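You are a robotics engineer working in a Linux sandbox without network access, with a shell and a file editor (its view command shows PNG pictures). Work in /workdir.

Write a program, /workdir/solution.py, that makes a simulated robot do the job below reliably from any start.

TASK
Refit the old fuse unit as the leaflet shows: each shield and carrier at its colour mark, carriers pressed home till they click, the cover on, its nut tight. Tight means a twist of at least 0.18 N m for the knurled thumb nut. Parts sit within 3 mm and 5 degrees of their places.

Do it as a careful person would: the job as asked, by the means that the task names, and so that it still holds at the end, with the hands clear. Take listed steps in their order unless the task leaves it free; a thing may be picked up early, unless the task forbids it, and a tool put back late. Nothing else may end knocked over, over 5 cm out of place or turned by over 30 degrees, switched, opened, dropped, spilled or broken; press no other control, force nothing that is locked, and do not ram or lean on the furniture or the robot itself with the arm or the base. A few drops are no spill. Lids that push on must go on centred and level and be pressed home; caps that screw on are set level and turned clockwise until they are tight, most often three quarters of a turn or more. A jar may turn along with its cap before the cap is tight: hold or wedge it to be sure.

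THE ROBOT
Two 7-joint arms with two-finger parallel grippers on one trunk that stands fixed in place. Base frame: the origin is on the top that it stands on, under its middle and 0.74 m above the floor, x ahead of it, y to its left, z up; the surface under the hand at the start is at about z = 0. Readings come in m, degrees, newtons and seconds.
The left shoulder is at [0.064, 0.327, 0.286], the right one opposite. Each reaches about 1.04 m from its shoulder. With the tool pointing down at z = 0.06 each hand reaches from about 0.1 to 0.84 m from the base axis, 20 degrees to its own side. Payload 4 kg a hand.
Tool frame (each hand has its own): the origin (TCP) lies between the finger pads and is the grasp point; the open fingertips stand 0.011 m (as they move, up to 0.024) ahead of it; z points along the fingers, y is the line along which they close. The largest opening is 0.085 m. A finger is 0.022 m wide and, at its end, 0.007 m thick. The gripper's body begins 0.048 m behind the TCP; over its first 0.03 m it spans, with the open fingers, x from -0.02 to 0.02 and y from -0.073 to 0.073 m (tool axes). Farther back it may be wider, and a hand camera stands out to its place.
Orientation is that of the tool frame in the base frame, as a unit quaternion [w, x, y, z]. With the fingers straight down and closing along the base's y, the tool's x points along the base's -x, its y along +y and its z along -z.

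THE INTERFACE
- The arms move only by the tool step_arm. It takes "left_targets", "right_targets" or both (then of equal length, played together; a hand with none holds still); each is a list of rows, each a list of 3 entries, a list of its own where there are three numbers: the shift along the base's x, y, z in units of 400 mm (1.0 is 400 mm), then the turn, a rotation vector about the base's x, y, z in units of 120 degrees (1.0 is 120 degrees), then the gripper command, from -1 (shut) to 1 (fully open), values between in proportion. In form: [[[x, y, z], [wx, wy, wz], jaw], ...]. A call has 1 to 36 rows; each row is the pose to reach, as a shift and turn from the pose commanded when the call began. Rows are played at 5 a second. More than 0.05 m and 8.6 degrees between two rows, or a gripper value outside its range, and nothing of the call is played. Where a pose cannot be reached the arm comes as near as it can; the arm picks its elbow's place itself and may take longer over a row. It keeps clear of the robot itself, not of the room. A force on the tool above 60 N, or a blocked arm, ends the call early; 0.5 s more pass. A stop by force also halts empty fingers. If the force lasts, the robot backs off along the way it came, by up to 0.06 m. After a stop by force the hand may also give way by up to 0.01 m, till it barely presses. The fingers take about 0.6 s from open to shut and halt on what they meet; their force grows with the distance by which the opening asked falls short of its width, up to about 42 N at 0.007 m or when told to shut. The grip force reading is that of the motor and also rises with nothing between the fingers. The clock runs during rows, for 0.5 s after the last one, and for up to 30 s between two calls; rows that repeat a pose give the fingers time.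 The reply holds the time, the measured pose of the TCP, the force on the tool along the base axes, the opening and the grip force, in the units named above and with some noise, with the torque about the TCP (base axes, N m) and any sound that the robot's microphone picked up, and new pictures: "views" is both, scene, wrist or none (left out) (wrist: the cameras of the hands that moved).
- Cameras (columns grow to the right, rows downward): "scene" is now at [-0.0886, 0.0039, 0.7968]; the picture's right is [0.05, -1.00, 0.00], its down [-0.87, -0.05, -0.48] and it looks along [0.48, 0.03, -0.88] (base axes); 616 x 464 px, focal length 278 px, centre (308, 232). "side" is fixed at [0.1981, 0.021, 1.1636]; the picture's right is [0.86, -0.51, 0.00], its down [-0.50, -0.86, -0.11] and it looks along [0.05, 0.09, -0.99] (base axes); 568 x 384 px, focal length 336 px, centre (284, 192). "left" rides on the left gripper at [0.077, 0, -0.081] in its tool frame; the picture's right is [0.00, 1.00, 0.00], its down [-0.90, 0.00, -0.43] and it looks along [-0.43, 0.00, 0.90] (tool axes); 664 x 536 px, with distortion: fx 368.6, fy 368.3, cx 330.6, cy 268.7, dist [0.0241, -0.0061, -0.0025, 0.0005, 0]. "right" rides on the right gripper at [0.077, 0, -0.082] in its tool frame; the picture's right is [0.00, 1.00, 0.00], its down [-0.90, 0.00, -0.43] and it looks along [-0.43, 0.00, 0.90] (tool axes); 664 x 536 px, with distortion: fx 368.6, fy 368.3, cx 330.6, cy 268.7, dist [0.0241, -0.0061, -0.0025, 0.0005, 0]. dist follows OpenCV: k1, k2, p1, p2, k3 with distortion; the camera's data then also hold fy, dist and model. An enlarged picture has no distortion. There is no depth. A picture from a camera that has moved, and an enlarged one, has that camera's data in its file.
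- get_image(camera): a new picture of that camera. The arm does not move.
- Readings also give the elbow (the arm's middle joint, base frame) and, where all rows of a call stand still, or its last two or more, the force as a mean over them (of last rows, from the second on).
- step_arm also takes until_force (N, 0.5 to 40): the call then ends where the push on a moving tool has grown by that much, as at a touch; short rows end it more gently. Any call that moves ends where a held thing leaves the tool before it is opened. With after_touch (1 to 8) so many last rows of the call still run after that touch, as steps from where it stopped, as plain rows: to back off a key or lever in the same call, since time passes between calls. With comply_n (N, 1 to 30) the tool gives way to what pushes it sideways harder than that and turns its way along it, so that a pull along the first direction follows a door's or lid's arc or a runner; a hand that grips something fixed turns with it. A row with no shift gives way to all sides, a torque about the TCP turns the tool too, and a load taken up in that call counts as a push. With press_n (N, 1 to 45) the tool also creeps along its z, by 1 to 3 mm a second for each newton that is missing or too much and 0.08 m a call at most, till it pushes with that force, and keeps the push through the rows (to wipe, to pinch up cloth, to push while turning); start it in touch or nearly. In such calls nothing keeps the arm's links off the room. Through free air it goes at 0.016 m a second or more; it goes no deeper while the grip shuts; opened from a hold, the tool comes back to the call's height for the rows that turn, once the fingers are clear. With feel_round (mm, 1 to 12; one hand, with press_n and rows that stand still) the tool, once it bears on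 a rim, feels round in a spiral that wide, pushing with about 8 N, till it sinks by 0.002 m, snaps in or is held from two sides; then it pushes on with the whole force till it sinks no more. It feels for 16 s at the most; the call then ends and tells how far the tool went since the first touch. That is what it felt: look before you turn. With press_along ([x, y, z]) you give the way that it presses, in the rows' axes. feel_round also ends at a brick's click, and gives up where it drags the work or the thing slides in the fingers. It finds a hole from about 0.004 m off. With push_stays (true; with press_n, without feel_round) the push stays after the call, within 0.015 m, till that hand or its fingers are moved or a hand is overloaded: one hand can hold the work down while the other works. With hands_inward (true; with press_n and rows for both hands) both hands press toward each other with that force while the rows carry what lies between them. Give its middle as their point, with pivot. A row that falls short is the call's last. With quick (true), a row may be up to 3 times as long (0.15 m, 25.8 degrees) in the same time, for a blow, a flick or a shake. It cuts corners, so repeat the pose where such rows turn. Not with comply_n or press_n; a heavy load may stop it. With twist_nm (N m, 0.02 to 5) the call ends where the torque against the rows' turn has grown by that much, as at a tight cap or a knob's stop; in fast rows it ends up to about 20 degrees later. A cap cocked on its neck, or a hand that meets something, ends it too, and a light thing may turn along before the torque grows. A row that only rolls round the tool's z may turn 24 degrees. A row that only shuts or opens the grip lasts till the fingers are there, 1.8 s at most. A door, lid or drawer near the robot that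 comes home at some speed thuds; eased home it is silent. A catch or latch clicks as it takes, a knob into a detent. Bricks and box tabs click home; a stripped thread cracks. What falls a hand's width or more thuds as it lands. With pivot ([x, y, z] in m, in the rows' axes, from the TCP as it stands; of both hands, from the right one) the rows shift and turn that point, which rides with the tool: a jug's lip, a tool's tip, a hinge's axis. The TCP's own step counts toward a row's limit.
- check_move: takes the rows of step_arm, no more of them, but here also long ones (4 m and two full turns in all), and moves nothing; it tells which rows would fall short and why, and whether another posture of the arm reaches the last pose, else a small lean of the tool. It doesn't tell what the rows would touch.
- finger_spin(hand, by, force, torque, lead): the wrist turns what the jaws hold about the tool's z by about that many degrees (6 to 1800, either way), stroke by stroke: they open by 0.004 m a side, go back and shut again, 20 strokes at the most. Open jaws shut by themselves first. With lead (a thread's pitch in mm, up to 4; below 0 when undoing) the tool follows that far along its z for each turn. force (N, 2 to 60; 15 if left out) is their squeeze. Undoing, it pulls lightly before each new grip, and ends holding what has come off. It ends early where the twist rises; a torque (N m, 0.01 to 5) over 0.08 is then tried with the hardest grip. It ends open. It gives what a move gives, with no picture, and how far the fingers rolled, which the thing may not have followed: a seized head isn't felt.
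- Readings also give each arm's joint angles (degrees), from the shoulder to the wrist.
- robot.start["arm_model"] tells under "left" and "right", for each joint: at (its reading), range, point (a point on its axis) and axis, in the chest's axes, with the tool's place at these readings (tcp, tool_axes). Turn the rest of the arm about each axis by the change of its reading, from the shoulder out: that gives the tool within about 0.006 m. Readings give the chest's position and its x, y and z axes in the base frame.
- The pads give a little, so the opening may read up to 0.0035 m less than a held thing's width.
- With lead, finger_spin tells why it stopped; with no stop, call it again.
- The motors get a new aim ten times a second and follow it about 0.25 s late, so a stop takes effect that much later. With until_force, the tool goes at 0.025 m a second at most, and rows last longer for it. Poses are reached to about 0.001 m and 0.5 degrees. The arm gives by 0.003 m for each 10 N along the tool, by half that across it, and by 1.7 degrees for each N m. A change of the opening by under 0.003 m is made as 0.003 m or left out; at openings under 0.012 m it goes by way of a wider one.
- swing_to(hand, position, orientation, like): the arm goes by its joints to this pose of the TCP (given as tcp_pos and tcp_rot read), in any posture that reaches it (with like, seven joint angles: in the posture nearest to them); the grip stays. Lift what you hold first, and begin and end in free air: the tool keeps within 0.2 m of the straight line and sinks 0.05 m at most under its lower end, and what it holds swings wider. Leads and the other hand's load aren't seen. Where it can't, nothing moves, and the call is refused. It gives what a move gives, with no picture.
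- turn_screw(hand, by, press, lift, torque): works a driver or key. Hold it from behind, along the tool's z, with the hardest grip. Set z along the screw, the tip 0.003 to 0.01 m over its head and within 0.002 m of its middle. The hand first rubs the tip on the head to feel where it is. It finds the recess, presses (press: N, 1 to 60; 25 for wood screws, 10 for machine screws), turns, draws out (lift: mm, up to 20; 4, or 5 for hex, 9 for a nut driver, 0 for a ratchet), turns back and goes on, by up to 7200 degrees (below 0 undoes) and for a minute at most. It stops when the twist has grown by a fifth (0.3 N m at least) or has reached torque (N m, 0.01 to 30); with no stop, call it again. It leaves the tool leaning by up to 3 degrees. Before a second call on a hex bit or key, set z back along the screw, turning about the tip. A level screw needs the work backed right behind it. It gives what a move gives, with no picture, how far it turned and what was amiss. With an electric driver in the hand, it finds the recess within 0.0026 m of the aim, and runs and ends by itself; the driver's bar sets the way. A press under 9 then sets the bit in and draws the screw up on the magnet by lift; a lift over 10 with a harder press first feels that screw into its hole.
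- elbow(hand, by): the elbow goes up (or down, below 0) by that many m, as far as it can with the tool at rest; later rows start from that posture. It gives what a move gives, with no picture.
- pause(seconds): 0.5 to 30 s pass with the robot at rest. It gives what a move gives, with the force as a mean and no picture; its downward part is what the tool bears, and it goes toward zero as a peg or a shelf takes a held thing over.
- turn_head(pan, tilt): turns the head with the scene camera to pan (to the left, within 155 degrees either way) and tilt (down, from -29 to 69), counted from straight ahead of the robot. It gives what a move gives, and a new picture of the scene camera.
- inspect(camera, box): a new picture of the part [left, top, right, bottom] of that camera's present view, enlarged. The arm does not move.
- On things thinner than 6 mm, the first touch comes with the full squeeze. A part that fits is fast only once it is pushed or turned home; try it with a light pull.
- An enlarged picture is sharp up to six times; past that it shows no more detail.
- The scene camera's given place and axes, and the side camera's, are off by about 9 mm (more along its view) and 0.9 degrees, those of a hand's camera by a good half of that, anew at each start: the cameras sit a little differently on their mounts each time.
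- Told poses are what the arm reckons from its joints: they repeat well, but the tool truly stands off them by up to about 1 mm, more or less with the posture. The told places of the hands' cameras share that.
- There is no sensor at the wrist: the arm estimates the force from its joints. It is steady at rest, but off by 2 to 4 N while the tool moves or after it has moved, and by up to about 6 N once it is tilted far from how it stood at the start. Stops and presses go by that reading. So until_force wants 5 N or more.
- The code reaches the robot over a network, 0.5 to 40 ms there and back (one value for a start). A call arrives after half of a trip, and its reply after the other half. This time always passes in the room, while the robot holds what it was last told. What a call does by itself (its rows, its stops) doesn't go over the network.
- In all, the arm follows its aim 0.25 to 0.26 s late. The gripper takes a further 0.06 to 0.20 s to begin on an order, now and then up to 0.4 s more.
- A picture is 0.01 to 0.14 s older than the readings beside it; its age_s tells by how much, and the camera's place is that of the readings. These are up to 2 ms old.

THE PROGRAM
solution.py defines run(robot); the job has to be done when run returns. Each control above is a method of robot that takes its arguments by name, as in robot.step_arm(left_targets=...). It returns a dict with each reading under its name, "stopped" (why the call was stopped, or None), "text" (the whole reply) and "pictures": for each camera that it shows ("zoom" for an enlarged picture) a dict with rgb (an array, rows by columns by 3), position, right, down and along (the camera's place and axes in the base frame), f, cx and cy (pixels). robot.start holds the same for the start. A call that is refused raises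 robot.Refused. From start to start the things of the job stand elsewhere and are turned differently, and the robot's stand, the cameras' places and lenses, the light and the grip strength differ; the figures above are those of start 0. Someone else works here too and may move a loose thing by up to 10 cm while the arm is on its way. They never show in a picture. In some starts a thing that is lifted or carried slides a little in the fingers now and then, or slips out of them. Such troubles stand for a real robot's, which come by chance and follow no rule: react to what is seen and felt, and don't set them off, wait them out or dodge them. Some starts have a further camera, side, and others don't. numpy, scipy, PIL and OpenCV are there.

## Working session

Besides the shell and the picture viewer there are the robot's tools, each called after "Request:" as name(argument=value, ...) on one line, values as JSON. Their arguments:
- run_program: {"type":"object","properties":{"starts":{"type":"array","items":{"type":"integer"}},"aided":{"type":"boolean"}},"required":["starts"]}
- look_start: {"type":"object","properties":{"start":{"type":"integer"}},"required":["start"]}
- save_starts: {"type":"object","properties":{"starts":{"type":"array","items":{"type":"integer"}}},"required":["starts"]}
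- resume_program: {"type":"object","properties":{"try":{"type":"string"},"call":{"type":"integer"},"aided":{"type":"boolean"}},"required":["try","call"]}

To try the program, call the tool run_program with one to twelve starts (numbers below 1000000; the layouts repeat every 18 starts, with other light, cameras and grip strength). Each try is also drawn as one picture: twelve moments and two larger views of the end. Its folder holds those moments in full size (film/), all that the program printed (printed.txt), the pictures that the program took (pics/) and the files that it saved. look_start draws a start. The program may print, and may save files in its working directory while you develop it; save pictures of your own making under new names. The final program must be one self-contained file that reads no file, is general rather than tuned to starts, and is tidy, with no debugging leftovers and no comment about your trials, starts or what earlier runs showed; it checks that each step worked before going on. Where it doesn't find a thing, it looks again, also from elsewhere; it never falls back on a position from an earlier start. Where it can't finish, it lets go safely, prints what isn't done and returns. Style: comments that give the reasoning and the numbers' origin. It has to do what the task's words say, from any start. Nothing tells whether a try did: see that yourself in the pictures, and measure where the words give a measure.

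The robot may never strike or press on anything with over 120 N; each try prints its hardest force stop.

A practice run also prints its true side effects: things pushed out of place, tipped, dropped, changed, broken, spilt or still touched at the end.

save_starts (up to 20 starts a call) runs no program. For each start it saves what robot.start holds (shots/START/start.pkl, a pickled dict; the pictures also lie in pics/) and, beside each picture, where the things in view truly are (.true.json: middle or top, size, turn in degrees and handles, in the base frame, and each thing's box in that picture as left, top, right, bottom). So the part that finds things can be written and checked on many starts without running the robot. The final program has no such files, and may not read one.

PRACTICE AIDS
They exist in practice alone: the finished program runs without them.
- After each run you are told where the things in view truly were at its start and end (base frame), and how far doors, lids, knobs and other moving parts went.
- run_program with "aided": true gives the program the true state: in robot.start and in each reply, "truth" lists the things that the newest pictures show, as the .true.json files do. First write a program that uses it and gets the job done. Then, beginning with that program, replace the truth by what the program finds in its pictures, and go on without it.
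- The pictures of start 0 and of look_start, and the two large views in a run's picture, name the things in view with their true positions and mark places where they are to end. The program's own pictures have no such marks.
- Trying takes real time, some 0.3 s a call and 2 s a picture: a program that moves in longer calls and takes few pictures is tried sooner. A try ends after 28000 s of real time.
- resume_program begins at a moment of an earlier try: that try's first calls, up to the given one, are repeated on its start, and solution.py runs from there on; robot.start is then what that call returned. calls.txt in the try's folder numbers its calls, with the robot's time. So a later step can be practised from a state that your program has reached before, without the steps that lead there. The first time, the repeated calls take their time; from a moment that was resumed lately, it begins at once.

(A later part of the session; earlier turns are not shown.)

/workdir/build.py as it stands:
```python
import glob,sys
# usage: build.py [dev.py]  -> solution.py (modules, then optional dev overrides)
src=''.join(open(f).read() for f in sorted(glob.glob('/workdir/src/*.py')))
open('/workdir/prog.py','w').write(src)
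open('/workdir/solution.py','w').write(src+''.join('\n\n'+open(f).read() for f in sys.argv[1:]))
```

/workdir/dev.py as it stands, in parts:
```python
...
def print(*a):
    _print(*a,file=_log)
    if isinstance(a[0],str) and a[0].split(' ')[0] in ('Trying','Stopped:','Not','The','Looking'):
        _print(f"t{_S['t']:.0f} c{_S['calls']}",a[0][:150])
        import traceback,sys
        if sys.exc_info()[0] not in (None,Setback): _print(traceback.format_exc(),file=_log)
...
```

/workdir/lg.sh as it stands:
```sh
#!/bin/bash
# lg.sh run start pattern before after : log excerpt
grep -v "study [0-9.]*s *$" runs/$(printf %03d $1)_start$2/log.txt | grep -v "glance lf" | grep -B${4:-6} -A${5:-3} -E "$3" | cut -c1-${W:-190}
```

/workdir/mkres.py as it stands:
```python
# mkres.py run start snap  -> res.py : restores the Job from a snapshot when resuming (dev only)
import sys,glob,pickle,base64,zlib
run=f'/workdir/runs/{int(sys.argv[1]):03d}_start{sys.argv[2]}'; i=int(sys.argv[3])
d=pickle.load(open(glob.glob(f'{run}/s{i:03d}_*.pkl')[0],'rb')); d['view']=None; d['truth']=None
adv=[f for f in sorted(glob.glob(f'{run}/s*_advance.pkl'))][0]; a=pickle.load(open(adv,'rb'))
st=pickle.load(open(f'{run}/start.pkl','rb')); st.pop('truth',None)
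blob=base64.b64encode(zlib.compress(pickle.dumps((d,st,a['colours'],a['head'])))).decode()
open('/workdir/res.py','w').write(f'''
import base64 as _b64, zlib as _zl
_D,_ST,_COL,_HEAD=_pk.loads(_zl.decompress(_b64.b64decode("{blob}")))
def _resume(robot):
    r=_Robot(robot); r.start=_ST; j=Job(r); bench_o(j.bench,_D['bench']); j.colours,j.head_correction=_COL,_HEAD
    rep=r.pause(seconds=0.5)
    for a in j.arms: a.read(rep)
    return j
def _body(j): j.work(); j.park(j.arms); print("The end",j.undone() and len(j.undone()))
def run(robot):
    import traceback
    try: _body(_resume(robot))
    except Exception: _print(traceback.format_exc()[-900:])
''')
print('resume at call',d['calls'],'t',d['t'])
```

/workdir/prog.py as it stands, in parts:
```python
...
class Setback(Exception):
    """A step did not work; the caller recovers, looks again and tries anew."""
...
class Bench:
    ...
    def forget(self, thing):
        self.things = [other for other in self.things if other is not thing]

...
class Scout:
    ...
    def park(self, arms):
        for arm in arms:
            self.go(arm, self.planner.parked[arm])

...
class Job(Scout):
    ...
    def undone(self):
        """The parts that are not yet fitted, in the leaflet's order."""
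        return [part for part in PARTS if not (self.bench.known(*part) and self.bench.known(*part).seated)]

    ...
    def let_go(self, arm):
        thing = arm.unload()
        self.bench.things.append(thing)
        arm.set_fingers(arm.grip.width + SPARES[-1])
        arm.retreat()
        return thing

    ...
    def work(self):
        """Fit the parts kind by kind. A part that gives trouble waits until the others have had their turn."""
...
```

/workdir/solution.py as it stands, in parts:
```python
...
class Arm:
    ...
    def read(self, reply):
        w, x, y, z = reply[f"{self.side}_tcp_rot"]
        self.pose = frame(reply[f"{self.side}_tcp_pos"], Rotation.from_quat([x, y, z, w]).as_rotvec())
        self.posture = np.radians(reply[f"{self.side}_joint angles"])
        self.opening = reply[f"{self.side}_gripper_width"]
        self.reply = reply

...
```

```bash
cd /workdir; grep -v "study [0-9.]*s *$" runs/025_start17/log.txt | grep -v "glance lf" | grep -v "study.*hoF[^n]*$" | grep -v "stopped: in row" | cut -c1-200 | awk '!/by.: 120/ || NR%6==0' | head -40; sed -n 566,577p runs/025_start17/calls.txt
```

```text
[s1 c1 t935] === advance  nut
   heard thud swing_to c 4
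   stopped: (right hand): the held thing left the tool swing_to c 4
   SWING FAILED right [-14.  16.   1.  89.  -0.  74.  -8.] [-89.   8.   0.  91.  -0.  80.  -1.] [ 469. -435.  293.] [  70. -700.  340.] [293. 300. 306. 312. 318. 323. 329. 335. 340.] the right arm sto
   SWING FAILED right [ 59.  25.  -0.  87.   0.  68. -15.] [-89.   8.   0.  91.  -0.  80.  -1.] [297.  75. 239.] [  70. -700.  340.] [239. 253. 267. 280. 293. 306. 318. 329. 340.] the right arm stoppe
Trying again: the right arm stopped short
[s3 c4 t941] === advance  nut
[s10 c12 t945] study 0.3s .hoF(234,-248,9|0.88) .nuF(540,-577,10|0.66)
   plan .nuF(540,-577,10|0.66) right FINAL lean 0 w26 o48 flaw0.0 0.8s
[s12 c16 t951] study 0.1s .nuF(543,-577,10|0.92)
   plan .nuF(543,-577,10|0.92) right FINAL lean 0 w26 o48 flaw0.0 0.7s
[s13 c23 t961]   taken nut shift [-0.4 -0.4 -0. ] [ 0.   1.1 -0. ] share 0.95 3 w 0.0257
[s15 c29 t969]   load nut shift [-0.1 -0.   0. ] [ 0.  -0.3 -0. ] share 0.97 3 w 0.0257
   unit [ 0.6  0.7 -0.3] [-0.  -0.  -0.4]
   lower gap 6.4 off [0.1 1.4 6.4] [ 0.4 -0.  -0.2] F [-4.  -1.7  8.5] t 979.5
   let go right [-0.4 -1.1 58.8]
[s16 c40 t985]   check [0.2 0.  4.8] [-0.1  0.1  0.4] 0.95
   call {'by': 120, 'lead': 0.8, 'torque': 0.25} z 112.5-> [293.9  75.5 112.7] [-0.1 -0.4 -0.5] [ 74.  35.  21.  99. -16.  49. -76.] ['fingers rolled: 120.0', 'strokes: 2']
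   call {'by': 120, 'lead': 0.8, 'torque': 0.25} z 113.1-> [294.   75.7 112.8] [ 0.5  0.5 -0.5] [ 66.  34.  10.  99.  -8.  48. -83.] ['fingers rolled: 120.0', 'strokes: 2']
   call {'by': 120, 'lead': 0.8, 'torque': 0.25} z 113.4-> [294.3  75.1 112.9] [ 0.8  0.3 -0.7] [ 66.  34.   9.  99.  -7.  48. -84.] ['fingers rolled: 120.0', 'strokes: 2']
   stopped: t at the wrist rose to the torque asked for finger_spin c 79
   call {'by': 120, 'lead': 0.8, 'torque': 0.25} z 113.5-> [294.8  75.  112.8] [ 0.8 -0.6 -0.7] [ 59.  34.  -1.  98.   1.  48. -54.] ['fingers rolled: 67.0', 'strokes: 3']
   stopped: t at the wrist rose to the torque asked for finger_spin c 81
   PRESS nut -0.6
The end []
566 922.0 s step_arm
567 923.3 s step_arm
568 930.9 s step_arm
569 932.2 s step_arm
570 934.3 s swing_to
571 934.3 s get_image
572 935.3 s pause
573 935.3 s get_image
574 939.5 s swing_to
575 941.3 s swing_to
576 941.4 s get_image
577 944.7 s swing_to
```

```bash
cd /workdir; N=$(grep "advance  nut" runs/020_start9/log.txt | sed -n 1p | sed 's/\[s\([0-9]*\).*/\1/'); python3 mkres.py 20 9 $N; cat > x1.py <<'E'
def _body(j):
    def st(arm):
        j.start_thread=lambda arm: None
        t=j.let_go(arm); j.bench.forget(t); arm.fallen=t
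        raise Setback('TEST: left on the stud')
    j.start_thread=st
    j.work(); j.park(j.arms); print('The end',j.undone())
E
python3 build.py snap.py dev.py res.py x1.py
```

```text
resume at call 541 t 885.1
```

Request:
resume_program(try="runs/020_start9", call=541, aided=true)

```text
start 9: the program ran to its end; ended at 1206 s after 83 calls; force stops 0; side effects: none; picture: runs/026_start9/film.png
truly, at the start (base frame, m): fuse shield middle [0.162, 0.329, 0.006], turned 162.0 degrees; fuse shield middle [0.339, 0.654, 0.006], turned -129.0 degrees; fuse shield middle [0.072, 0.48, 0.006], turned 78.0 degrees; fuse shield middle [0.236, 0.517, 0.006], turned -98.0 degrees; fuse shield middle [0.106, 0.56, 0.006], turned 172.0 degrees; fuse shield middle [0.335, 0.52, 0.006], turned -74.0 degrees; fuse cover middle [0.526, 0.6, 0.029], turned -136.0 degrees; fuse carrier middle [0.364, -0.071, 0.026], turned -63.0 degrees; fuse carrier middle [0.267, -0.06, 0.026], turned -63.0 degrees; fuse carrier middle [0.387, -0.118, 0.026], turned -63.0 degrees; fuse carrier middle [0.104, -0.005, 0.011], turned -164.0 degrees; fuse carrier middle [0.116, -0.119, 0.011], turned -10.0 degrees; fuse carrier middle [0.34, -0.024, 0.026], turned -63.0 degrees; knurled thumb nut middle [0.273, -0.234, 0.008], turned -156.0 degrees; carrier holder middle [0.327, -0.089, 0.011], turned -63.0 degrees; fuse unit leaflet middle [0.616, 0.146, 0.133], turned -81.0 degrees
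truly, at the end (base frame, m): fuse shield middle [0.295, 0.383, 0.044], turned 90.0 degrees; fuse shield middle [0.295, 0.341, 0.044], turned 90.0 degrees; fuse shield middle [0.295, 0.298, 0.044], turned -90.0 degrees; fuse shield middle [0.295, 0.251, 0.044], turned -90.0 degrees; fuse shield middle [0.295, 0.209, 0.044], turned 90.0 degrees; fuse shield middle [0.295, 0.166, 0.044], turned -90.0 degrees; fuse cover middle [0.295, 0.276, 0.071], turned 90.0 degrees; fuse carrier middle [0.295, 0.382, 0.054], turned 90.0 degrees; fuse carrier middle [0.295, 0.341, 0.054], turned -91.0 degrees; fuse carrier middle [0.295, 0.298, 0.054], turned -90.0 degrees; fuse carrier middle [0.295, 0.251, 0.054], turned 90.0 degrees; fuse carrier middle [0.295, 0.209, 0.054], turned 90.0 degrees; fuse carrier middle [0.295, 0.166, 0.054], turned -90.0 degrees; knurled thumb nut middle [0.295, 0.275, 0.093], turned -84.0 degrees
t921 c25 Trying again: TEST: left on the stud
t1206 c83 The end
```

```bash
cd /workdir; python3 build.py snap.py dev.py; python3 -c "import ast;ast.parse(open('solution.py').read())"; grep -n "truth" dev.py snap.py | cut -c1-200
```

```text
dev.py:3:_S=dict(n=0,calls=0,t=0,truth=None,rep=None)
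dev.py:6:    _pk.dump(dict(tag=tag,bench=bench_d(bench),view=view and view_d(view),calls=_S['calls'],t=_S['t'],truth=_S['truth'],**kw),open(f"s{_S['n']:03d}_{tag}.pkl",'wb'))
dev.py:17:            if rep.get('truth'): _S['truth']=rep['truth']
dev.py:95:    if k.get('press_n',0)>14 or 'feel_round' in k or 'by' in k or _S.get('verbose'): print('   call',{a:b for a,b in k.items() if 'targets' not in a and a not in('press_along','hand')},f'z {
```

Request:
run_program(starts=[18,19,20,21,22,23,24,25,26,27,28,29], aided=false)

```text
start 18: the program ran to its end; ended at 4082 s after 1749 calls; force stops 0; side effects: none; picture: runs/027_start18/film.png
truly, at the start (base frame, m): fuse shield middle [0.135, 0.265, 0.006], turned -104.0 degrees; fuse shield middle [0.326, 0.444, 0.006], turned -92.0 degrees; fuse shield middle [0.222, 0.324, 0.006], turned -173.0 degrees; fuse shield middle [0.371, 0.304, 0.006], turned -113.0 degrees; fuse shield middle [0.186, 0.497, 0.006], turned -147.0 degrees; fuse shield middle [0.288, 0.314, 0.006], turned -85.0 degrees; fuse cover middle [0.507, 0.412, 0.029], turned -12.0 degrees; fuse carrier middle [0.421, -0.266, 0.026], turned -87.0 degrees; fuse carrier middle [0.1, -0.052, 0.011], turned 116.0 degrees; fuse carrier middle [0.423, -0.318, 0.026], turned -87.0 degrees; fuse carrier middle [0.339, -0.27, 0.026], turned -87.0 degrees; fuse carrier middle [0.135, -0.195, 0.011], turned -26.0 degrees; fuse carrier middle [0.418, -0.213, 0.026], turned -87.0 degrees; knurled thumb nut middle [0.196, -0.419, 0.008], turned -61.0 degrees; fuse unit leaflet middle [0.564, 0.054, 0.133], turned -98.0 degrees; carrier holder middle [0.38, -0.268, 0.011], turned -87.0 degrees
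truly, at the end (base frame, m): fuse shield middle [0.295, 0.183, 0.044], turned 90.0 degrees; fuse shield middle [0.295, 0.14, 0.044], turned -90.0 degrees; fuse shield middle [0.295, 0.099, 0.044], turned 90.0 degrees; fuse shield middle [0.295, 0.05, 0.044], turned -90.0 degrees; fuse shield middle [0.295, 0.009, 0.044], turned 90.0 degrees; fuse shield middle [0.295, -0.034, 0.044], turned -90.0 degrees; fuse cover middle [0.507, 0.412, 0.029], turned -12.0 degrees; fuse carrier middle [0.295, 0.183, 0.054], turned -90.0 degrees; fuse carrier middle [0.295, 0.14, 0.054], turned 90.0 degrees; fuse carrier middle [0.295, 0.1, 0.054], turned -90.0 degrees; fuse carrier middle [0.295, 0.05, 0.054], turned -90.0 degrees; fuse carrier middle [0.421, 0.23, 0.011], turned 90.0 degrees; fuse carrier middle [0.295, -0.034, 0.054], turned -90.0 degrees; knurled thumb nut middle [0.196, -0.419, 0.008], turned -61.0 degrees
t610 c374 Trying again: the fingers did not close on the grey carrier
t4082 c1749 Not done: grey carrier, cover, nut
real 4576 cpu 1859 sim 4081.8

start 19: the program ran to its end; ended at 1392 s after 765 calls; force stops 0; side effects: none; picture: runs/027_start19/film.png
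truly, at the start (base frame, m): fuse shield middle [0.159, 0.304, 0.006], turned -121.0 degrees; fuse shield middle [0.386, 0.628, 0.006], turned 108.0 degrees; fuse shield middle [0.174, 0.402, 0.006], turned -119.0 degrees; fuse shield middle [0.355, 0.397, 0.006], turned -80.0 degrees; fuse shield middle [0.179, 0.544, 0.006], turned 154.0 degrees; fuse shield middle [0.257, 0.502, 0.006], turned -78.0 degrees; fuse cover middle [0.539, 0.386, 0.029], turned 164.0 degrees; fuse carrier middle [0.346, -0.158, 0.026], turned -90.0 degrees; fuse carrier middle [0.147, 0.035, 0.011], turned 88.0 degrees; fuse carrier middle [0.346, -0.211, 0.026], turned -90.0 degrees; fuse carrier middle [0.139, -0.15, 0.011], turned -115.0 degrees; fuse carrier middle [0.294, -0.3, 0.011], turned -121.0 degrees; fuse carrier middle [0.412, -0.118, 0.011], turned 90.0 degrees; knurled thumb nut middle [0.045, -0.198, 0.008], turned -46.0 degrees; fuse unit leaflet middle [0.564, 0.015, 0.133], turned -94.0 degrees; carrier holder middle [0.305, -0.158, 0.011], turned -90.0 degrees
truly, at the end (base frame, m): fuse shield middle [0.295, 0.283, 0.044], turned -90.0 degrees; fuse shield middle [0.295, 0.241, 0.044], turned 90.0 degrees; fuse shield middle [0.295, 0.199, 0.044], turned -90.0 degrees; fuse shield middle [0.295, 0.151, 0.044], turned -90.0 degrees; fuse shield middle [0.295, 0.109, 0.044], turned 90.0 degrees; fuse shield middle [0.295, 0.067, 0.044], turned -90.0 degrees; fuse cover middle [0.295, 0.174, 0.071], turned 90.0 degrees; fuse carrier middle [0.295, 0.284, 0.054], turned -90.0 degrees; fuse carrier middle [0.295, 0.242, 0.054], turned -90.0 degrees; fuse carrier middle [0.295, 0.2, 0.054], turned -90.0 degrees; fuse carrier middle [0.295, 0.152, 0.054],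 turned 90.0 degrees; fuse carrier middle [0.295, 0.11, 0.054], turned -90.0 degrees; fuse carrier middle [0.295, 0.068, 0.054], turned -90.0 degrees; knurled thumb nut middle [0.295, 0.175, 0.093], turned 16.0 degrees
t801 c501 Trying again: no clear way for the right arm
t1392 c764 The fuse unit is refitted.
real 1238 cpu 70 sim 1392.2

start 20: the program ran to its end; ended at 1296 s after 705 calls; force stops 0; side effects: none; picture: runs/027_start20/film.png
truly, at the start (base frame, m): fuse shield middle [0.146, 0.015, 0.006], turned -122.0 degrees; fuse shield middle [0.32, 0.269, 0.006], turned -119.0 degrees; fuse shield middle [0.198, 0.108, 0.006], turned -87.0 degrees; fuse shield middle [0.296, 0.105, 0.006], turned 81.0 degrees; fuse shield middle [0.239, 0.296, 0.006], turned -163.0 degrees; fuse shield middle [0.255, 0.202, 0.006], turned -58.0 degrees; fuse cover middle [0.461, 0.135, 0.029], turned -61.0 degrees; fuse carrier middle [0.346, -0.46, 0.026], turned -91.0 degrees; fuse carrier middle [0.144, -0.271, 0.011], turned 28.0 degrees; fuse carrier middle [0.239, -0.565, 0.011], turned 15.0 degrees; fuse carrier middle [0.056, -0.464, 0.011], turned -171.0 degrees; fuse carrier middle [0.264, -0.512, 0.026], turned -90.0 degrees; fuse carrier middle [0.334, -0.366, 0.024], turned 159.0 degrees; knurled thumb nut middle [0.314, -0.655, 0.008], turned -179.0 degrees; fuse unit leaflet middle [0.579, -0.274, 0.133], turned -105.0 degrees; carrier holder middle [0.305, -0.46, 0.011], turned -91.0 degrees
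truly, at the end (base frame, m): fuse shield middle [0.295, -0.017, 0.044], turned -90.0 degrees; fuse shield middle [0.295, -0.06, 0.044], turned -90.0 degrees; fuse shield middle [0.295, -0.101, 0.044], turned -90.0 degrees; fuse shield middle [0.295, -0.148, 0.044], turned 90.0 degrees; fuse shield middle [0.295, -0.191, 0.044], turned 90.0 degrees; fuse shield middle [0.295, -0.233, 0.044], turned -90.0 degrees; fuse cover middle [0.295, -0.126, 0.071], turned -90.0 degrees; fuse carrier middle [0.295, -0.016, 0.054], turned -90.0 degrees; fuse carrier middle [0.295, -0.06, 0.054], turned 90.0 degrees; fuse carrier middle [0.295, -0.1, 0.054], turned -90.0 degrees; fuse carrier middle [0.295, -0.148, 0.054], turned -90.0 degrees; fuse carrier middle [0.295, -0.19, 0.054], turned -90.0 degrees; fuse carrier middle [0.295, -0.233, 0.054], turned 90.0 degrees; knurled thumb nut middle [0.295, -0.125, 0.093], turned -119.0 degrees
t1296 c704 The fuse unit is refitted.
real 1139 cpu 54 sim 1295.8

start 21: the program ran to its end; ended at 1265 s after 674 calls; force stops 0; side effects: none; picture: runs/027_start21/film.png
truly, at the start (base frame, m): fuse shield middle [0.079, 0.229, 0.006], turned 14.0 degrees; fuse shield middle [0.347, 0.418, 0.006], turned 166.0 degrees; fuse shield middle [0.229, 0.328, 0.006], turned 42.0 degrees; fuse shield middle [0.429, 0.153, 0.006], turned -79.0 degrees; fuse shield middle [0.163, 0.384, 0.006], turned 180.0 degrees; fuse shield middle [0.322, 0.348, 0.006], turned 74.0 degrees; fuse cover middle [0.485, 0.353, 0.029], turned -84.0 degrees; fuse carrier middle [0.417, -0.231, 0.026], turned -75.0 degrees; fuse carrier middle [0.213, -0.279, 0.011], turned 98.0 degrees; fuse carrier middle [0.431, -0.282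, 0.026], turned -75.0 degrees; fuse carrier middle [0.338, -0.252, 0.026], turned -75.0 degrees; fuse carrier middle [0.176, -0.401, 0.011], turned -30.0 degrees; fuse carrier middle [0.403, -0.18, 0.026], turned -75.0 degrees; knurled thumb nut middle [0.302, -0.443, 0.008], turned -67.0 degrees; fuse unit leaflet middle [0.594, -0.103, 0.133], turned -91.0 degrees; carrier holder middle [0.378, -0.242, 0.011], turned -75.0 degrees
truly, at the end (base frame, m): fuse shield middle [0.295, 0.182, 0.044], turned 90.0 degrees; fuse shield middle [0.295, 0.141, 0.044], turned 90.0 degrees; fuse shield middle [0.295, 0.099, 0.044], turned 90.0 degrees; fuse shield middle [0.295, 0.05, 0.044], turned -90.0 degrees; fuse shield middle [0.295, -0.034, 0.044], turned 90.0 degrees; fuse cover middle [0.295, 0.074, 0.071], turned -90.0 degrees; fuse carrier middle [0.295, 0.182, 0.054], turned -90.0 degrees; fuse carrier middle [0.295, 0.142, 0.054], turned -90.0 degrees; fuse carrier middle [0.295, 0.1, 0.054], turned -90.0 degrees; fuse carrier middle [0.295, 0.05, 0.054], turned -90.0 degrees; fuse carrier middle [0.295, 0.01, 0.054], turned -90.0 degrees; fuse carrier middle [0.295, -0.034, 0.054], turned -90.0 degrees; knurled thumb nut middle [0.295, 0.075, 0.093], turned 1.0 degrees
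t116 c49 Trying again: the fingers did not close on the green shield
t1265 c674 The fuse unit is refitted.
real 1136 cpu 54 sim 1265.4

start 22: the program ran to its end; ended at 1396 s after 770 calls; force stops 0; side effects: none; picture: runs/027_start22/film.png
truly, at the start (base frame, m): fuse shield middle [0.205, 0.409, 0.006], turned -75.0 degrees; fuse shield middle [0.351, 0.532, 0.006], turned 43.0 degrees; fuse shield middle [0.138, 0.409, 0.006], turned 8.0 degrees; fuse shield middle [0.31, 0.41, 0.006], turned 61.0 degrees; fuse shield middle [0.255, 0.593, 0.006], turned 120.0 degrees; fuse shield middle [0.278, 0.476, 0.006], turned -66.0 degrees; fuse cover middle [0.555, 0.491, 0.029], turned -149.0 degrees; fuse carrier middle [0.372, -0.179, 0.026], turned -64.0 degrees; fuse carrier middle [0.155, -0.032, 0.011], turned 26.0 degrees; fuse carrier middle [0.396, -0.227, 0.026], turned -64.0 degrees; fuse carrier middle [0.134, -0.124, 0.011], turned 102.0 degrees; fuse carrier middle [0.322, -0.263, 0.026], turned -64.0 degrees; fuse carrier middle [0.398, -0.062, 0.022], turned -114.0 degrees; knurled thumb nut middle [0.088, -0.186, 0.008], turned -149.0 degrees; fuse unit leaflet middle [0.589, 0.128, 0.133], turned -82.0 degrees; carrier holder middle [0.335, -0.197, 0.011], turned -64.0 degrees
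truly, at the end (base frame, m): fuse shield middle [0.295, 0.283, 0.044], turned -90.0 degrees; fuse shield middle [0.295, 0.241, 0.044], turned -90.0 degrees; fuse shield middle [0.295, 0.199, 0.044], turned -90.0 degrees; fuse shield middle [0.295, 0.15, 0.044], turned -90.0 degrees; fuse shield middle [0.295, 0.109, 0.044], turned 90.0 degrees; fuse shield middle [0.295, 0.067, 0.044], turned -90.0 degrees; fuse cover middle [0.295, 0.174, 0.071], turned 90.0 degrees; fuse carrier middle [0.295, 0.284, 0.054], turned -90.0 degrees; fuse carrier middle [0.295, 0.242, 0.054], turned -90.0 degrees; fuse carrier middle [0.295, 0.199, 0.054], turned -90.0 degrees; fuse carrier middle [0.295, 0.15, 0.054], turned -90.0 degrees; fuse carrier middle [0.295, 0.108, 0.054], turned -90.0 degrees; fuse carrier middle [0.295, 0.066, 0.054], turned -90.0 degrees; knurled thumb nut middle [0.295, 0.175, 0.093], turned -81.0 degrees
t39 c13 Looking from elsewhere: the unit cannot be made out
t302 c170 Trying again: the fingers did not close on the yellow shield
t370 c217 Trying again: the blue shield left the fingers
t540 c326 Trying again: the yellow carrier left the fingers
t1396 c769 The fuse unit is refitted.
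real 1328 cpu 76 sim 1395.9

start 23: the program ran to its end; ended at 1154 s after 629 calls; force stops 0; side effects: none; picture: runs/027_start23/film.png
truly, at the start (base frame, m): fuse shield middle [0.132, -0.032, 0.006], turned -120.0 degrees; fuse shield middle [0.246, 0.093, 0.006], turned -171.0 degrees; fuse shield middle [0.205, 0.004, 0.006], turned 173.0 degrees; fuse shield middle [0.354, 0.002, 0.006], turned -24.0 degrees; fuse shield middle [0.079, 0.092, 0.006], turned -103.0 degrees; fuse shield middle [0.316, 0.106, 0.006], turned -98.0 degrees; fuse cover middle [0.442, 0.064, 0.029], turned -85.0 degrees; fuse carrier middle [0.475, -0.552, 0.011], turned 17.0 degrees; fuse carrier middle [0.083, -0.485, 0.011], turned 169.0 degrees; fuse carrier middle [0.455, -0.658, 0.011], turned -15.0 degrees; fuse carrier middle [0.264, -0.558, 0.026], turned -90.0 degrees; fuse carrier middle [0.264, -0.611, 0.026], turned -90.0 degrees; fuse carrier middle [0.358, -0.457, 0.022], turned -76.0 degrees; knurled thumb nut middle [0.233, -0.761, 0.008], turned 51.0 degrees; carrier holder middle [0.305, -0.558, 0.011], turned -90.0 degrees; fuse unit leaflet middle [0.625, -0.223, 0.133], turned -91.0 degrees
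truly, at the end (base frame, m): fuse shield middle [0.295, -0.117, 0.044], turned 90.0 degrees; fuse shield middle [0.295, -0.159, 0.044], turned 90.0 degrees; fuse shield middle [0.295, -0.202, 0.044], turned 90.0 degrees; fuse shield middle [0.295, -0.25, 0.044], turned -90.0 degrees; fuse shield middle [0.295, -0.291, 0.044], turned 90.0 degrees; fuse shield middle [0.295, -0.333, 0.044], turned -90.0 degrees; fuse cover middle [0.294, -0.225, 0.071], turned -90.0 degrees; fuse carrier middle [0.295, -0.116, 0.054], turned -90.0 degrees; fuse carrier middle [0.295, -0.159, 0.054], turned -90.0 degrees; fuse carrier middle [0.295, -0.202, 0.054], turned -90.0 degrees; fuse carrier middle [0.295, -0.249, 0.054], turned -90.0 degrees; fuse carrier middle [0.295, -0.291, 0.054], turned -90.0 degrees; fuse carrier middle [0.295, -0.334, 0.054], turned -90.0 degrees; knurled thumb nut middle [0.295, -0.225, 0.093], turned 109.0 degrees; carrier holder middle [0.305, -0.558, 0.011], turned -90.0 degrees
t798 c520 Trying again: the cover left the fingers
t1154 c629 The fuse unit is refitted.
real 976 cpu 44 sim 1154.0

start 24: the program ran to its end; ended at 1539 s after 832 calls; force stops 0; side effects: none; picture: runs/027_start24/film.png
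truly, at the start (base frame, m): fuse shield middle [0.091, 0.011, 0.006], turned -130.0 degrees; fuse shield middle [0.235, 0.381, 0.006], turned 131.0 degrees; fuse shield middle [0.126, 0.155, 0.006], turned -59.0 degrees; fuse shield middle [0.264, 0.195, 0.006], turned 37.0 degrees; fuse shield middle [0.011, 0.202, 0.006], turned 60.0 degrees; fuse shield middle [0.275, 0.271, 0.006], turned -121.0 degrees; fuse cover middle [0.423, 0.226, 0.029], turned -83.0 degrees; fuse carrier middle [0.422, -0.401, 0.026], turned -102.0 degrees; fuse carrier middle [0.075, -0.171, 0.011], turned 48.0 degrees; fuse carrier middle [0.411, -0.453, 0.026], turned -102.0 degrees; fuse carrier middle [0.168, -0.324, 0.011], turned 37.0 degrees; fuse carrier middle [0.433, -0.349, 0.026], turned -102.0 degrees; knurled thumb nut middle [0.138, -0.59, 0.008], turned -96.0 degrees; carrier holder middle [0.382, -0.393, 0.011], turned -102.0 degrees; fuse unit leaflet middle [0.598, 0.002, 0.133], turned -91.0 degrees
truly, at the end (base frame, m): fuse shield middle [0.295, 0.083, 0.044], turned -90.0 degrees; fuse shield middle [0.295, 0.04, 0.044], turned -90.0 degrees; fuse shield middle [0.295, -0.001, 0.044], turned -90.0 degrees; fuse shield middle [0.295, -0.05, 0.044], turned 90.0 degrees; fuse shield middle [0.295, -0.092, 0.044], turned -90.0 degrees; fuse shield middle [0.295, -0.133, 0.044], turned -90.0 degrees; fuse cover middle [0.296, -0.024, 0.071], turned -90.0 degrees; fuse carrier middle [0.295, 0.084, 0.054], turned -90.0 degrees; fuse carrier middle [0.295, 0.04, 0.054], turned -90.0 degrees; fuse carrier middle [0.295, 0.0, 0.054], turned -90.0 degrees; fuse carrier middle [0.295, -0.05, 0.054], turned 90.0 degrees; fuse carrier middle [0.295, -0.133, 0.054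], turned -90.0 degrees; knurled thumb nut middle [0.295, -0.025, 0.093], turned -26.0 degrees
t328 c193 Trying again: no clear way for the right arm
t351 c204 Trying again: the red shield left the fingers
t1539 c828 The fuse unit is refitted.
real 1379 cpu 83 sim 1538.7

start 25: the program ran to its end; ended at 1242 s after 661 calls; force stops 0; side effects: none; picture: runs/027_start25/film.png
truly, at the start (base frame, m): fuse shield middle [0.118, 0.076, 0.006], turned -64.0 degrees; fuse shield middle [0.359, 0.336, 0.006], turned -60.0 degrees; fuse shield middle [0.255, 0.193, 0.006], turned -82.0 degrees; fuse shield middle [0.228, 0.13, 0.006], turned -67.0 degrees; fuse shield middle [0.343, 0.241, 0.006], turned -11.0 degrees; fuse shield middle [0.394, 0.112, 0.006], turned -12.0 degrees; fuse cover middle [0.551, 0.194, 0.029], turned -46.0 degrees; fuse carrier middle [0.363, -0.459, 0.026], turned -90.0 degrees; fuse carrier middle [0.226, -0.384, 0.011], turned 36.0 degrees; fuse carrier middle [0.318, -0.593, 0.011], turned 49.0 degrees; fuse carrier middle [0.149, -0.416, 0.011], turned -135.0 degrees; fuse carrier middle [0.199, -0.611, 0.011], turned -2.0 degrees; fuse carrier middle [0.363, -0.406, 0.026], turned -90.0 degrees; knurled thumb nut middle [0.27, -0.682, 0.008], turned -5.0 degrees; fuse unit leaflet middle [0.538, -0.323, 0.133], turned -90.0 degrees; carrier holder middle [0.322, -0.46, 0.011], turned -90.0 degrees
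truly, at the end (base frame, m): fuse shield middle [0.295, -0.017, 0.044], turned -90.0 degrees; fuse shield middle [0.295, -0.059, 0.044], turned -90.0 degrees; fuse shield middle [0.295, -0.1, 0.044], turned -90.0 degrees; fuse shield middle [0.295, -0.149, 0.044], turned -90.0 degrees; fuse shield middle [0.295, -0.191, 0.044], turned -90.0 degrees; fuse shield middle [0.295, -0.233, 0.044], turned -90.0 degrees; fuse cover middle [0.295, -0.125, 0.071], turned -90.0 degrees; fuse carrier middle [0.295, -0.016, 0.054], turned -90.0 degrees; fuse carrier middle [0.295, -0.06, 0.054], turned -90.0 degrees; fuse carrier middle [0.295, -0.1, 0.054], turned -90.0 degrees; fuse carrier middle [0.295, -0.148, 0.054], turned -90.0 degrees; fuse carrier middle [0.295, -0.19, 0.054], turned -90.0 degrees; fuse carrier middle [0.295, -0.233, 0.054], turned -90.0 degrees; knurled thumb nut middle [0.295, -0.125, 0.093], turned 62.0 degrees
t1242 c661 The fuse unit is refitted.
real 1116 cpu 49 sim 1242.2

start 26: the program ran to its end; ended at 1303 s after 725 calls; force stops 0; side effects: none; picture: runs/027_start26/film.png
truly, at the start (base frame, m): fuse shield middle [0.205, 0.418, 0.006], turned -62.0 degrees; fuse shield middle [0.334, 0.589, 0.006], turned 174.0 degrees; fuse shield middle [0.075, 0.519, 0.006], turned 101.0 degrees; fuse shield middle [0.356, 0.403, 0.006], turned -86.0 degrees; fuse shield middle [0.339, 0.503, 0.006], turned -63.0 degrees; fuse cover middle [0.458, 0.49, 0.029], turned -97.0 degrees; fuse carrier middle [0.354, -0.148, 0.026], turned -87.0 degrees; fuse carrier middle [0.148, -0.016, 0.011], turned -61.0 degrees; fuse carrier middle [0.46, -0.144, 0.011], turned -17.0 degrees; fuse carrier middle [0.272, -0.152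, 0.026], turned -87.0 degrees; fuse carrier middle [0.305, -0.279, 0.011], turned -33.0 degrees; fuse carrier middle [0.351, -0.095, 0.026], turned -87.0 degrees; knurled thumb nut middle [0.197, -0.334, 0.008], turned -5.0 degrees; fuse unit leaflet middle [0.63, 0.121, 0.133], turned -92.0 degrees; carrier holder middle [0.313, -0.15, 0.011], turned -87.0 degrees
truly, at the end (base frame, m): fuse shield middle [0.295, 0.283, 0.044], turned -90.0 degrees; fuse shield middle [0.295, 0.24, 0.044], turned 90.0 degrees; fuse shield middle [0.295, 0.199, 0.044], turned 90.0 degrees; fuse shield middle [0.295, 0.15, 0.044], turned -90.0 degrees; fuse shield middle [0.295, 0.066, 0.044], turned -90.0 degrees; fuse cover middle [0.295, 0.174, 0.071], turned -90.0 degrees; fuse carrier middle [0.295, 0.283, 0.054], turned -90.0 degrees; fuse carrier middle [0.295, 0.24, 0.054], turned 90.0 degrees; fuse carrier middle [0.295, 0.198, 0.054], turned 90.0 degrees; fuse carrier middle [0.295, 0.15, 0.054], turned -90.0 degrees; fuse carrier middle [0.295, 0.108, 0.054], turned -90.0 degrees; fuse carrier middle [0.295, 0.066, 0.054], turned -90.0 degrees; knurled thumb nut middle [0.295, 0.175, 0.093], turned 111.0 degrees
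t1303 c723 The fuse unit is refitted.
real 1182 cpu 52 sim 1302.6

start 27: the program ran to its end; ended at 1200 s after 649 calls; force stops 0; side effects: none; picture: runs/027_start27/film.png
truly, at the start (base frame, m): fuse shield middle [0.162, 0.329, 0.006], turned 162.0 degrees; fuse shield middle [0.339, 0.654, 0.006], turned -129.0 degrees; fuse shield middle [0.072, 0.48, 0.006], turned 78.0 degrees; fuse shield middle [0.236, 0.517, 0.006], turned -98.0 degrees; fuse shield middle [0.106, 0.56, 0.006], turned 172.0 degrees; fuse shield middle [0.335, 0.52, 0.006], turned -74.0 degrees; fuse cover middle [0.526, 0.6, 0.029], turned -136.0 degrees; fuse carrier middle [0.364, -0.071, 0.026], turned -63.0 degrees; fuse carrier middle [0.267, -0.06, 0.026], turned -63.0 degrees; fuse carrier middle [0.387, -0.118, 0.026], turned -63.0 degrees; fuse carrier middle [0.104, -0.005, 0.011], turned -164.0 degrees; fuse carrier middle [0.116, -0.119, 0.011], turned -10.0 degrees; fuse carrier middle [0.34, -0.024, 0.026], turned -63.0 degrees; knurled thumb nut middle [0.273, -0.234, 0.008], turned -156.0 degrees; carrier holder middle [0.327, -0.089, 0.011], turned -63.0 degrees; fuse unit leaflet middle [0.616, 0.146, 0.133], turned -81.0 degrees
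truly, at the end (base frame, m): fuse shield middle [0.295, 0.383, 0.044], turned 90.0 degrees; fuse shield middle [0.295, 0.341, 0.044], turned -90.0 degrees; fuse shield middle [0.295, 0.299, 0.044], turned -90.0 degrees; fuse shield middle [0.295, 0.251, 0.044], turned -90.0 degrees; fuse shield middle [0.295, 0.209, 0.044], turned -90.0 degrees; fuse shield middle [0.295, 0.167, 0.044], turned -90.0 degrees; fuse cover middle [0.296, 0.275, 0.071], turned 90.0 degrees; fuse carrier middle [0.295, 0.383, 0.054], turned -90.0 degrees; fuse carrier middle [0.295, 0.34, 0.054], turned 90.0 degrees; fuse carrier middle [0.295, 0.298, 0.054], turned -90.0 degrees; fuse carrier middle [0.295, 0.251, 0.054], turned 90.0 degrees; fuse carrier middle [0.295, 0.209, 0.054], turned 89.0 degrees; fuse carrier middle [0.295, 0.167, 0.054], turned -90.0 degrees; knurled thumb nut middle [0.295, 0.275, 0.093], turned -78.0 degrees
t1200 c647 The fuse unit is refitted.
real 1035 cpu 48 sim 1200.0

start 28: the program ran to its end; ended at 1314 s after 701 calls; force stops 0; side effects: none; picture: runs/027_start28/film.png
truly, at the start (base frame, m): fuse shield middle [0.087, 0.047, 0.006], turned -27.0 degrees; fuse shield middle [0.353, 0.188, 0.006], turned -91.0 degrees; fuse shield middle [0.152, 0.159, 0.006], turned 53.0 degrees; fuse shield middle [0.354, 0.12, 0.006], turned -69.0 degrees; fuse shield middle [0.323, 0.313, 0.006], turned 132.0 degrees; fuse shield middle [0.265, 0.164, 0.006], turned -125.0 degrees; fuse cover middle [0.496, 0.203, 0.029], turned 84.0 degrees; fuse carrier middle [0.346, -0.458, 0.026], turned -90.0 degrees; fuse carrier middle [0.262, -0.361, 0.022], turned -106.0 degrees; fuse carrier middle [0.452, -0.524, 0.011],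 turned 94.0 degrees; fuse carrier middle [0.156, -0.409, 0.022], turned -167.0 degrees; fuse carrier middle [0.264, -0.511, 0.026], turned -90.0 degrees; fuse carrier middle [0.435, -0.398, 0.011], turned -42.0 degrees; knurled thumb nut middle [0.192, -0.54, 0.008], turned 76.0 degrees; carrier holder middle [0.305, -0.458, 0.011], turned -90.0 degrees; fuse unit leaflet middle [0.603, -0.199, 0.133], turned -85.0 degrees
truly, at the end (base frame, m): fuse shield middle [0.295, -0.017, 0.044], turned -90.0 degrees; fuse shield middle [0.295, -0.06, 0.044], turned -90.0 degrees; fuse shield middle [0.295, -0.101, 0.044], turned 90.0 degrees; fuse shield middle [0.295, -0.149, 0.044], turned -90.0 degrees; fuse shield middle [0.295, -0.191, 0.044], turned 90.0 degrees; fuse shield middle [0.295, -0.233, 0.044], turned -90.0 degrees; fuse cover middle [0.295, -0.125, 0.071], turned 90.0 degrees; fuse carrier middle [0.295, -0.016, 0.054], turned -90.0 degrees; fuse carrier middle [0.295, -0.06, 0.054], turned -90.0 degrees; fuse carrier middle [0.295, -0.1, 0.054], turned 90.0 degrees; fuse carrier middle [0.295, -0.148, 0.054], turned -90.0 degrees; fuse carrier middle [0.295, -0.19, 0.054], turned -90.0 degrees; fuse carrier middle [0.295, -0.232, 0.054], turned -90.0 degrees; knurled thumb nut middle [0.295, -0.125, 0.093], turned 151.0 degrees
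t554 c327 Trying again: the yellow carrier left the fingers
t1314 c701 The fuse unit is refitted.
real 1193 cpu 59 sim 1313.7

start 29: the program ran to its end; ended at 867 s after 565 calls; force stops 0; side effects: none; picture: runs/027_start29/film.png
truly, at the start (base frame, m): fuse shield middle [0.078, -0.107, 0.006], turned -107.0 degrees; fuse shield middle [0.304, 0.163, 0.006], turned 167.0 degrees; fuse shield middle [0.184, 0.056, 0.006], turned -154.0 degrees; fuse shield middle [0.322, -0.014, 0.006], turned -91.0 degrees; fuse shield middle [0.131, 0.175, 0.006], turned 27.0 degrees; fuse shield middle [0.273, 0.079, 0.006], turned 148.0 degrees; fuse cover middle [0.43, 0.055, 0.029], turned 96.0 degrees; fuse carrier middle [0.491, -0.483, 0.011], turned -67.0 degrees; fuse carrier middle [0.252, -0.527, 0.026], turned -98.0 degrees; fuse carrier middle [0.319, -0.643, 0.026], turned -98.0 degrees; fuse carrier middle [0.245, -0.579, 0.026], turned -98.0 degrees; fuse carrier middle [0.238, -0.632, 0.026], turned -98.0 degrees; fuse carrier middle [0.406, -0.544, 0.011], turned 90.0 degrees; knurled thumb nut middle [0.119, -0.617, 0.008], turned -111.0 degrees; fuse unit leaflet middle [0.61, -0.204, 0.133], turned -94.0 degrees; carrier holder middle [0.285, -0.585, 0.011], turned -98.0 degrees
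truly, at the end (base frame, m): fuse shield middle [0.295, -0.117, 0.044], turned -90.0 degrees; fuse shield middle [0.295, -0.159, 0.044], turned 90.0 degrees; fuse shield middle [0.295, -0.201, 0.044], turned -90.0 degrees; fuse shield middle [0.295, -0.249, 0.044], turned -90.0 degrees; fuse shield middle [0.295, -0.291, 0.044], turned -90.0 degrees; fuse shield middle [0.295, -0.333, 0.044], turned 90.0 degrees; fuse cover middle [0.43, 0.055, 0.029], turned 96.0 degrees; fuse carrier middle [0.733, -0.622, 0.011], turned 90.0 degrees; fuse carrier middle [0.295, -0.158, 0.054], turned -90.0 degrees; fuse carrier middle [0.295, -0.201, 0.054], turned -90.0 degrees; fuse carrier middle [0.295, -0.248, 0.054], turned -90.0 degrees; fuse carrier middle [0.295, -0.29, 0.054], turned -91.0 degrees; fuse carrier middle [0.295, -0.332, 0.054], turned -90.0 degrees; knurled thumb nut middle [0.119, -0.617, 0.008], turned -111.0 degrees; carrier holder middle [0.285, -0.585, 0.011], turned -98.0 degrees
t499 c303 Trying again: the white carrier left the fingers
t625 c375 Trying again: the yellow carrier left the fingers
t854 c530 Trying again: no way to take the white carrier
t860 c539 Trying again: no way to take the white carrier
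t860 c547 Trying again: no way to take the white carrier
t860 c555 Trying again: no way to take the white carrier
t860 c563 Trying again: no way to take the white carrier
t860 c563 Not done: white carrier, cover, nut
real 803 cpu 66 sim 859.8
```

```bash
cd /workdir; grep -n "grey carrier\|gy\.ca" runs/027_start18/log.txt | grep -E "plan|Trying|taken|load" | cut -c1-170 | sed -n '1,30p'; grep -c "advance grey carrier" runs/027_start18/log.txt; grep "plan gy" runs/027_start18/log.txt | tail -8 | cut -c1-170
```

```text
159:   plan gy.caS(126,-190,11|0.86) left stage [  60. -140.   31.] lean 30 w48 o70 flaw0.0 1.3s
161:   plan gy.caS(127,-192,11|0.80) left stage [  60. -140.   31.] lean 30 w48 o70 flaw0.0 1.4s
162:Trying again: the fingers did not close on the grey carrier
222:   plan gy.caS(141,-114,11|0.88) left stage [420. 180.  11.] lean 0 w48 o70 flaw0.0 7.3s
224:   plan gy.caS(142,-114,11|0.65) left stage [420. 180.  11.] lean 0 w48 o70 flaw0.0 6.8s
225:[s125 c493 t806]   taken grey carrier shift [-0.7 -0.   0.2] [-0.1  1.9  0. ] share 0.66 3 w 0.0479
227:[s127 c498 t811]   load grey carrier shift [ 0.1 -0.1  0.1] [-0. -0. -0.] share 0.78 3 w 0.0479
232:   plan gy.caS(420,180,11|0.65) left stage [420. 300.  11.] lean 0 w48 o70 flaw0.0 12.0s
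234:   plan gy.caS(421,180,11|0.68) left stage [420. 300.  11.] lean 0 w48 o70 flaw0.0 11.8s
235:[s131 c517 t860]   taken grey carrier shift [-1.2  0.  -0.2] [-0.1  2.2  0. ] share 0.68 3 w 0.0479
237:[s133 c521 t863]   load grey carrier shift [ 0.2 -0.1  0. ] [ 0.  -0.4 -0. ] share 0.81 3 w 0.0479
242:   plan gy.caS(421,300,11|0.68) left stage [420. 220.  11.] lean 0 w48 o70 flaw0.0 16.2s
244:   plan gy.caS(421,300,11|0.64) left stage [420. 220.  11.] lean 0 w48 o70 flaw0.0 15.0s
245:[s137 c540 t919]   taken grey carrier shift [-0.7 -0.1  0.1] [ 0.1  2.  -0.1] share 0.73 3 w 0.0479
247:[s139 c544 t922]   load grey carrier shift [ 0.  -0.1  0.1] [ 0.1 -0.  -0.1] share 0.81 3 w 0.0479
252:   plan gy.caS(420,220,12|0.64) left stage [380. 300.  11.] lean 0 w48 o70 flaw0.0 15.6s
254:   plan gy.caS(420,220,11|0.67) left stage [380. 300.  11.] lean 0 w48 o70 flaw0.0 14.0s
255:[s143 c563 t976]   taken grey carrier shift [-0.9  0.   0. ] [-0.   2.1  0. ] share 0.75 3 w 0.0479
257:[s145 c567 t979]   load grey carrier shift [ 0.  -0.1  0.1] [-0.  -0.3  0. ] share 0.8 3 w 0.0479
262:   plan gy.caS(381,300,11|0.67) left stage [420. 220.  11.] lean 0 w48 o70 flaw0.0 14.9s
264:   plan gy.caS(381,300,11|0.66) left stage [420. 220.  11.] lean 0 w48 o70 flaw0.0 14.5s
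265:[s149 c586 t1033]   taken grey carrier shift [-0.7  0.2  0.1] [-0.1  2.2  0.1] share 0.67 3 w 0.0483
267:[s151 c590 t1036]   load grey carrier shift [ 0.1 -0.1  0. ] [-0.  -0.5  0.1] share 0.78 3 w 0.0483
272:   plan gy.caS(420,220,11|0.66) left stage [380. 300.  11.] lean 0 w48 o70 flaw0.0 15.9s
274:   plan gy.caS(420,221,11|0.63) left stage [380. 300.  11.] lean 0 w48 o70 flaw0.0 16.2s
275:[s155 c609 t1093]   taken grey carrier shift [-0.8  0.1  0.1] [-0.   1.9  0. ] share 0.74 3 w 0.0479
277:[s157 c613 t1096]   load grey carrier shift [ 0.1 -0.2  0.1] [-0.  -0.6  0.1] share 0.76 3 w 0.0479
282:   plan gy.caS(380,300,11|0.63) left stage [420. 220.  11.] lean 0 w48 o70 flaw0.0 15.7s
284:   plan gy.caS(380,300,11|0.64) left stage [420. 220.  11.] lean 0 w48 o70 flaw0.0 15.8s
285:[s161 c632 t1152]   taken grey carrier shift [-0.6 -0.  -0. ] [-0.   2.3  0. ] share 0.73 3 w 0.0479
56
   plan gy.caS(420,220,11|0.64) left stage [380. 300.  11.] lean 0 w48 o70 flaw0.0 15.8s
   plan gy.caS(420,221,11|0.64) left stage [380. 300.  11.] lean 0 w48 o70 flaw0.0 16.5s
   plan gy.caS(380,300,11|0.64) left stage [420. 220.  11.] lean 0 w48 o70 flaw0.0 15.6s
   plan gy.caS(381,301,11|0.65) left stage [420. 220.  11.] lean 0 w48 o70 flaw0.0 15.1s
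   plan gy.caS(420,220,11|0.65) left stage [380. 300.  11.] lean 0 w48 o70 flaw0.0 17.5s
   plan gy.caS(421,221,11|0.62) left stage [380. 300.  11.] lean 0 w48 o70 flaw0.0 15.8s
   plan gy.caS(379,300,11|0.62) left stage [420. 220.  11.] lean 0 w48 o70 flaw0.0 17.3s
   plan gy.caS(379,301,11|0.66) left stage [420. 220.  11.] lean 0 w48 o70 flaw0.0 16.4s
```

```bash
cd /workdir && W=220 ./lg.sh 27 29 "white carrier left" 9 8; grep "NO PLAN" runs/027_start29/log.txt | head -2
```

```text
   lower gap -0.2 off [ 0.2 -0.8 -0.4] [ 0.2  0.2 -0.3] F [1.1 1.2 7. ] t 472.9
   let go right [435.6 246.5 -31.1]
[s81 c287 t476] === advance white carrier
   plan we.caS(541,-660,11|0.84) right stage [ 540. -540.   31.] lean 40 w48 o70 flaw0.0 0.6s
[s83 c292 t482] study 0.3s we.caS(541,-660,11|0.80)
   plan we.caS(541,-660,11|0.80) right stage [ 540. -540.   31.] lean 40 w48 o70 flaw0.0 0.7s
[s84 c299 t492]   taken white carrier shift [ 1.2  0.6 -0.1] [-0.   4.4  0. ] share 0.66 3 w 0.0481
   heard thud swing_to c 303
   stopped: (right hand): the held thing left the tool swing_to c 303
   SWING FAILED right [-33.  28.  18.  78. -41.  62. -56.] [-51.  53.   0.  83. -48.  75. -43.] [ 582. -647.  316.] [ 532. -554.  118.] [316. 282. 250. 220. 194. 170. 150. 132. 118.] the white carrier left the fingers
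Trying again: the white carrier left the fingers
peek [ 560.7 -581.3    0. ]
[s86 c305 t502] study 1.2s .hoF(284,-584,10|0.52) we.caS(732,-613,11|0.74) yw.caS(406,-553,11|0.95)
[s87 c305 t502] === advance yellow carrier
   plan yw.caS(406,-553,11|0.95) right stage [ 540. -540.   31.] lean 50 w48 o56 flaw0.0 0.7s
[s89 c309 t517] study 1.1s .hoF(285,-584,10|0.17) yw.caS(406,-552,11|0.93)
   plan yw.caS(406,-552,11|0.93) right stage [ 540. -540.   31.] lean 50 w48 o62 flaw0.0 0.5s
[s90 c317 t530]   taken yellow carrier shift [ 0.   0.4 -0.5] [-0.  -0.8  0. ] share 0.6 3 w 0.0481
[s92 c323 t540]   load yellow carrier shift [-5.5  0.4  6.2] [-0.1 15.2  0.1] share 0.8 151 w 0.0481
[s142 c530 t854] NO PLAN we.caS(731,-612,11|0.58) 0s
[s152 c539 t860] NO PLAN we.caS(731,-612,11|0.58) 0s
```

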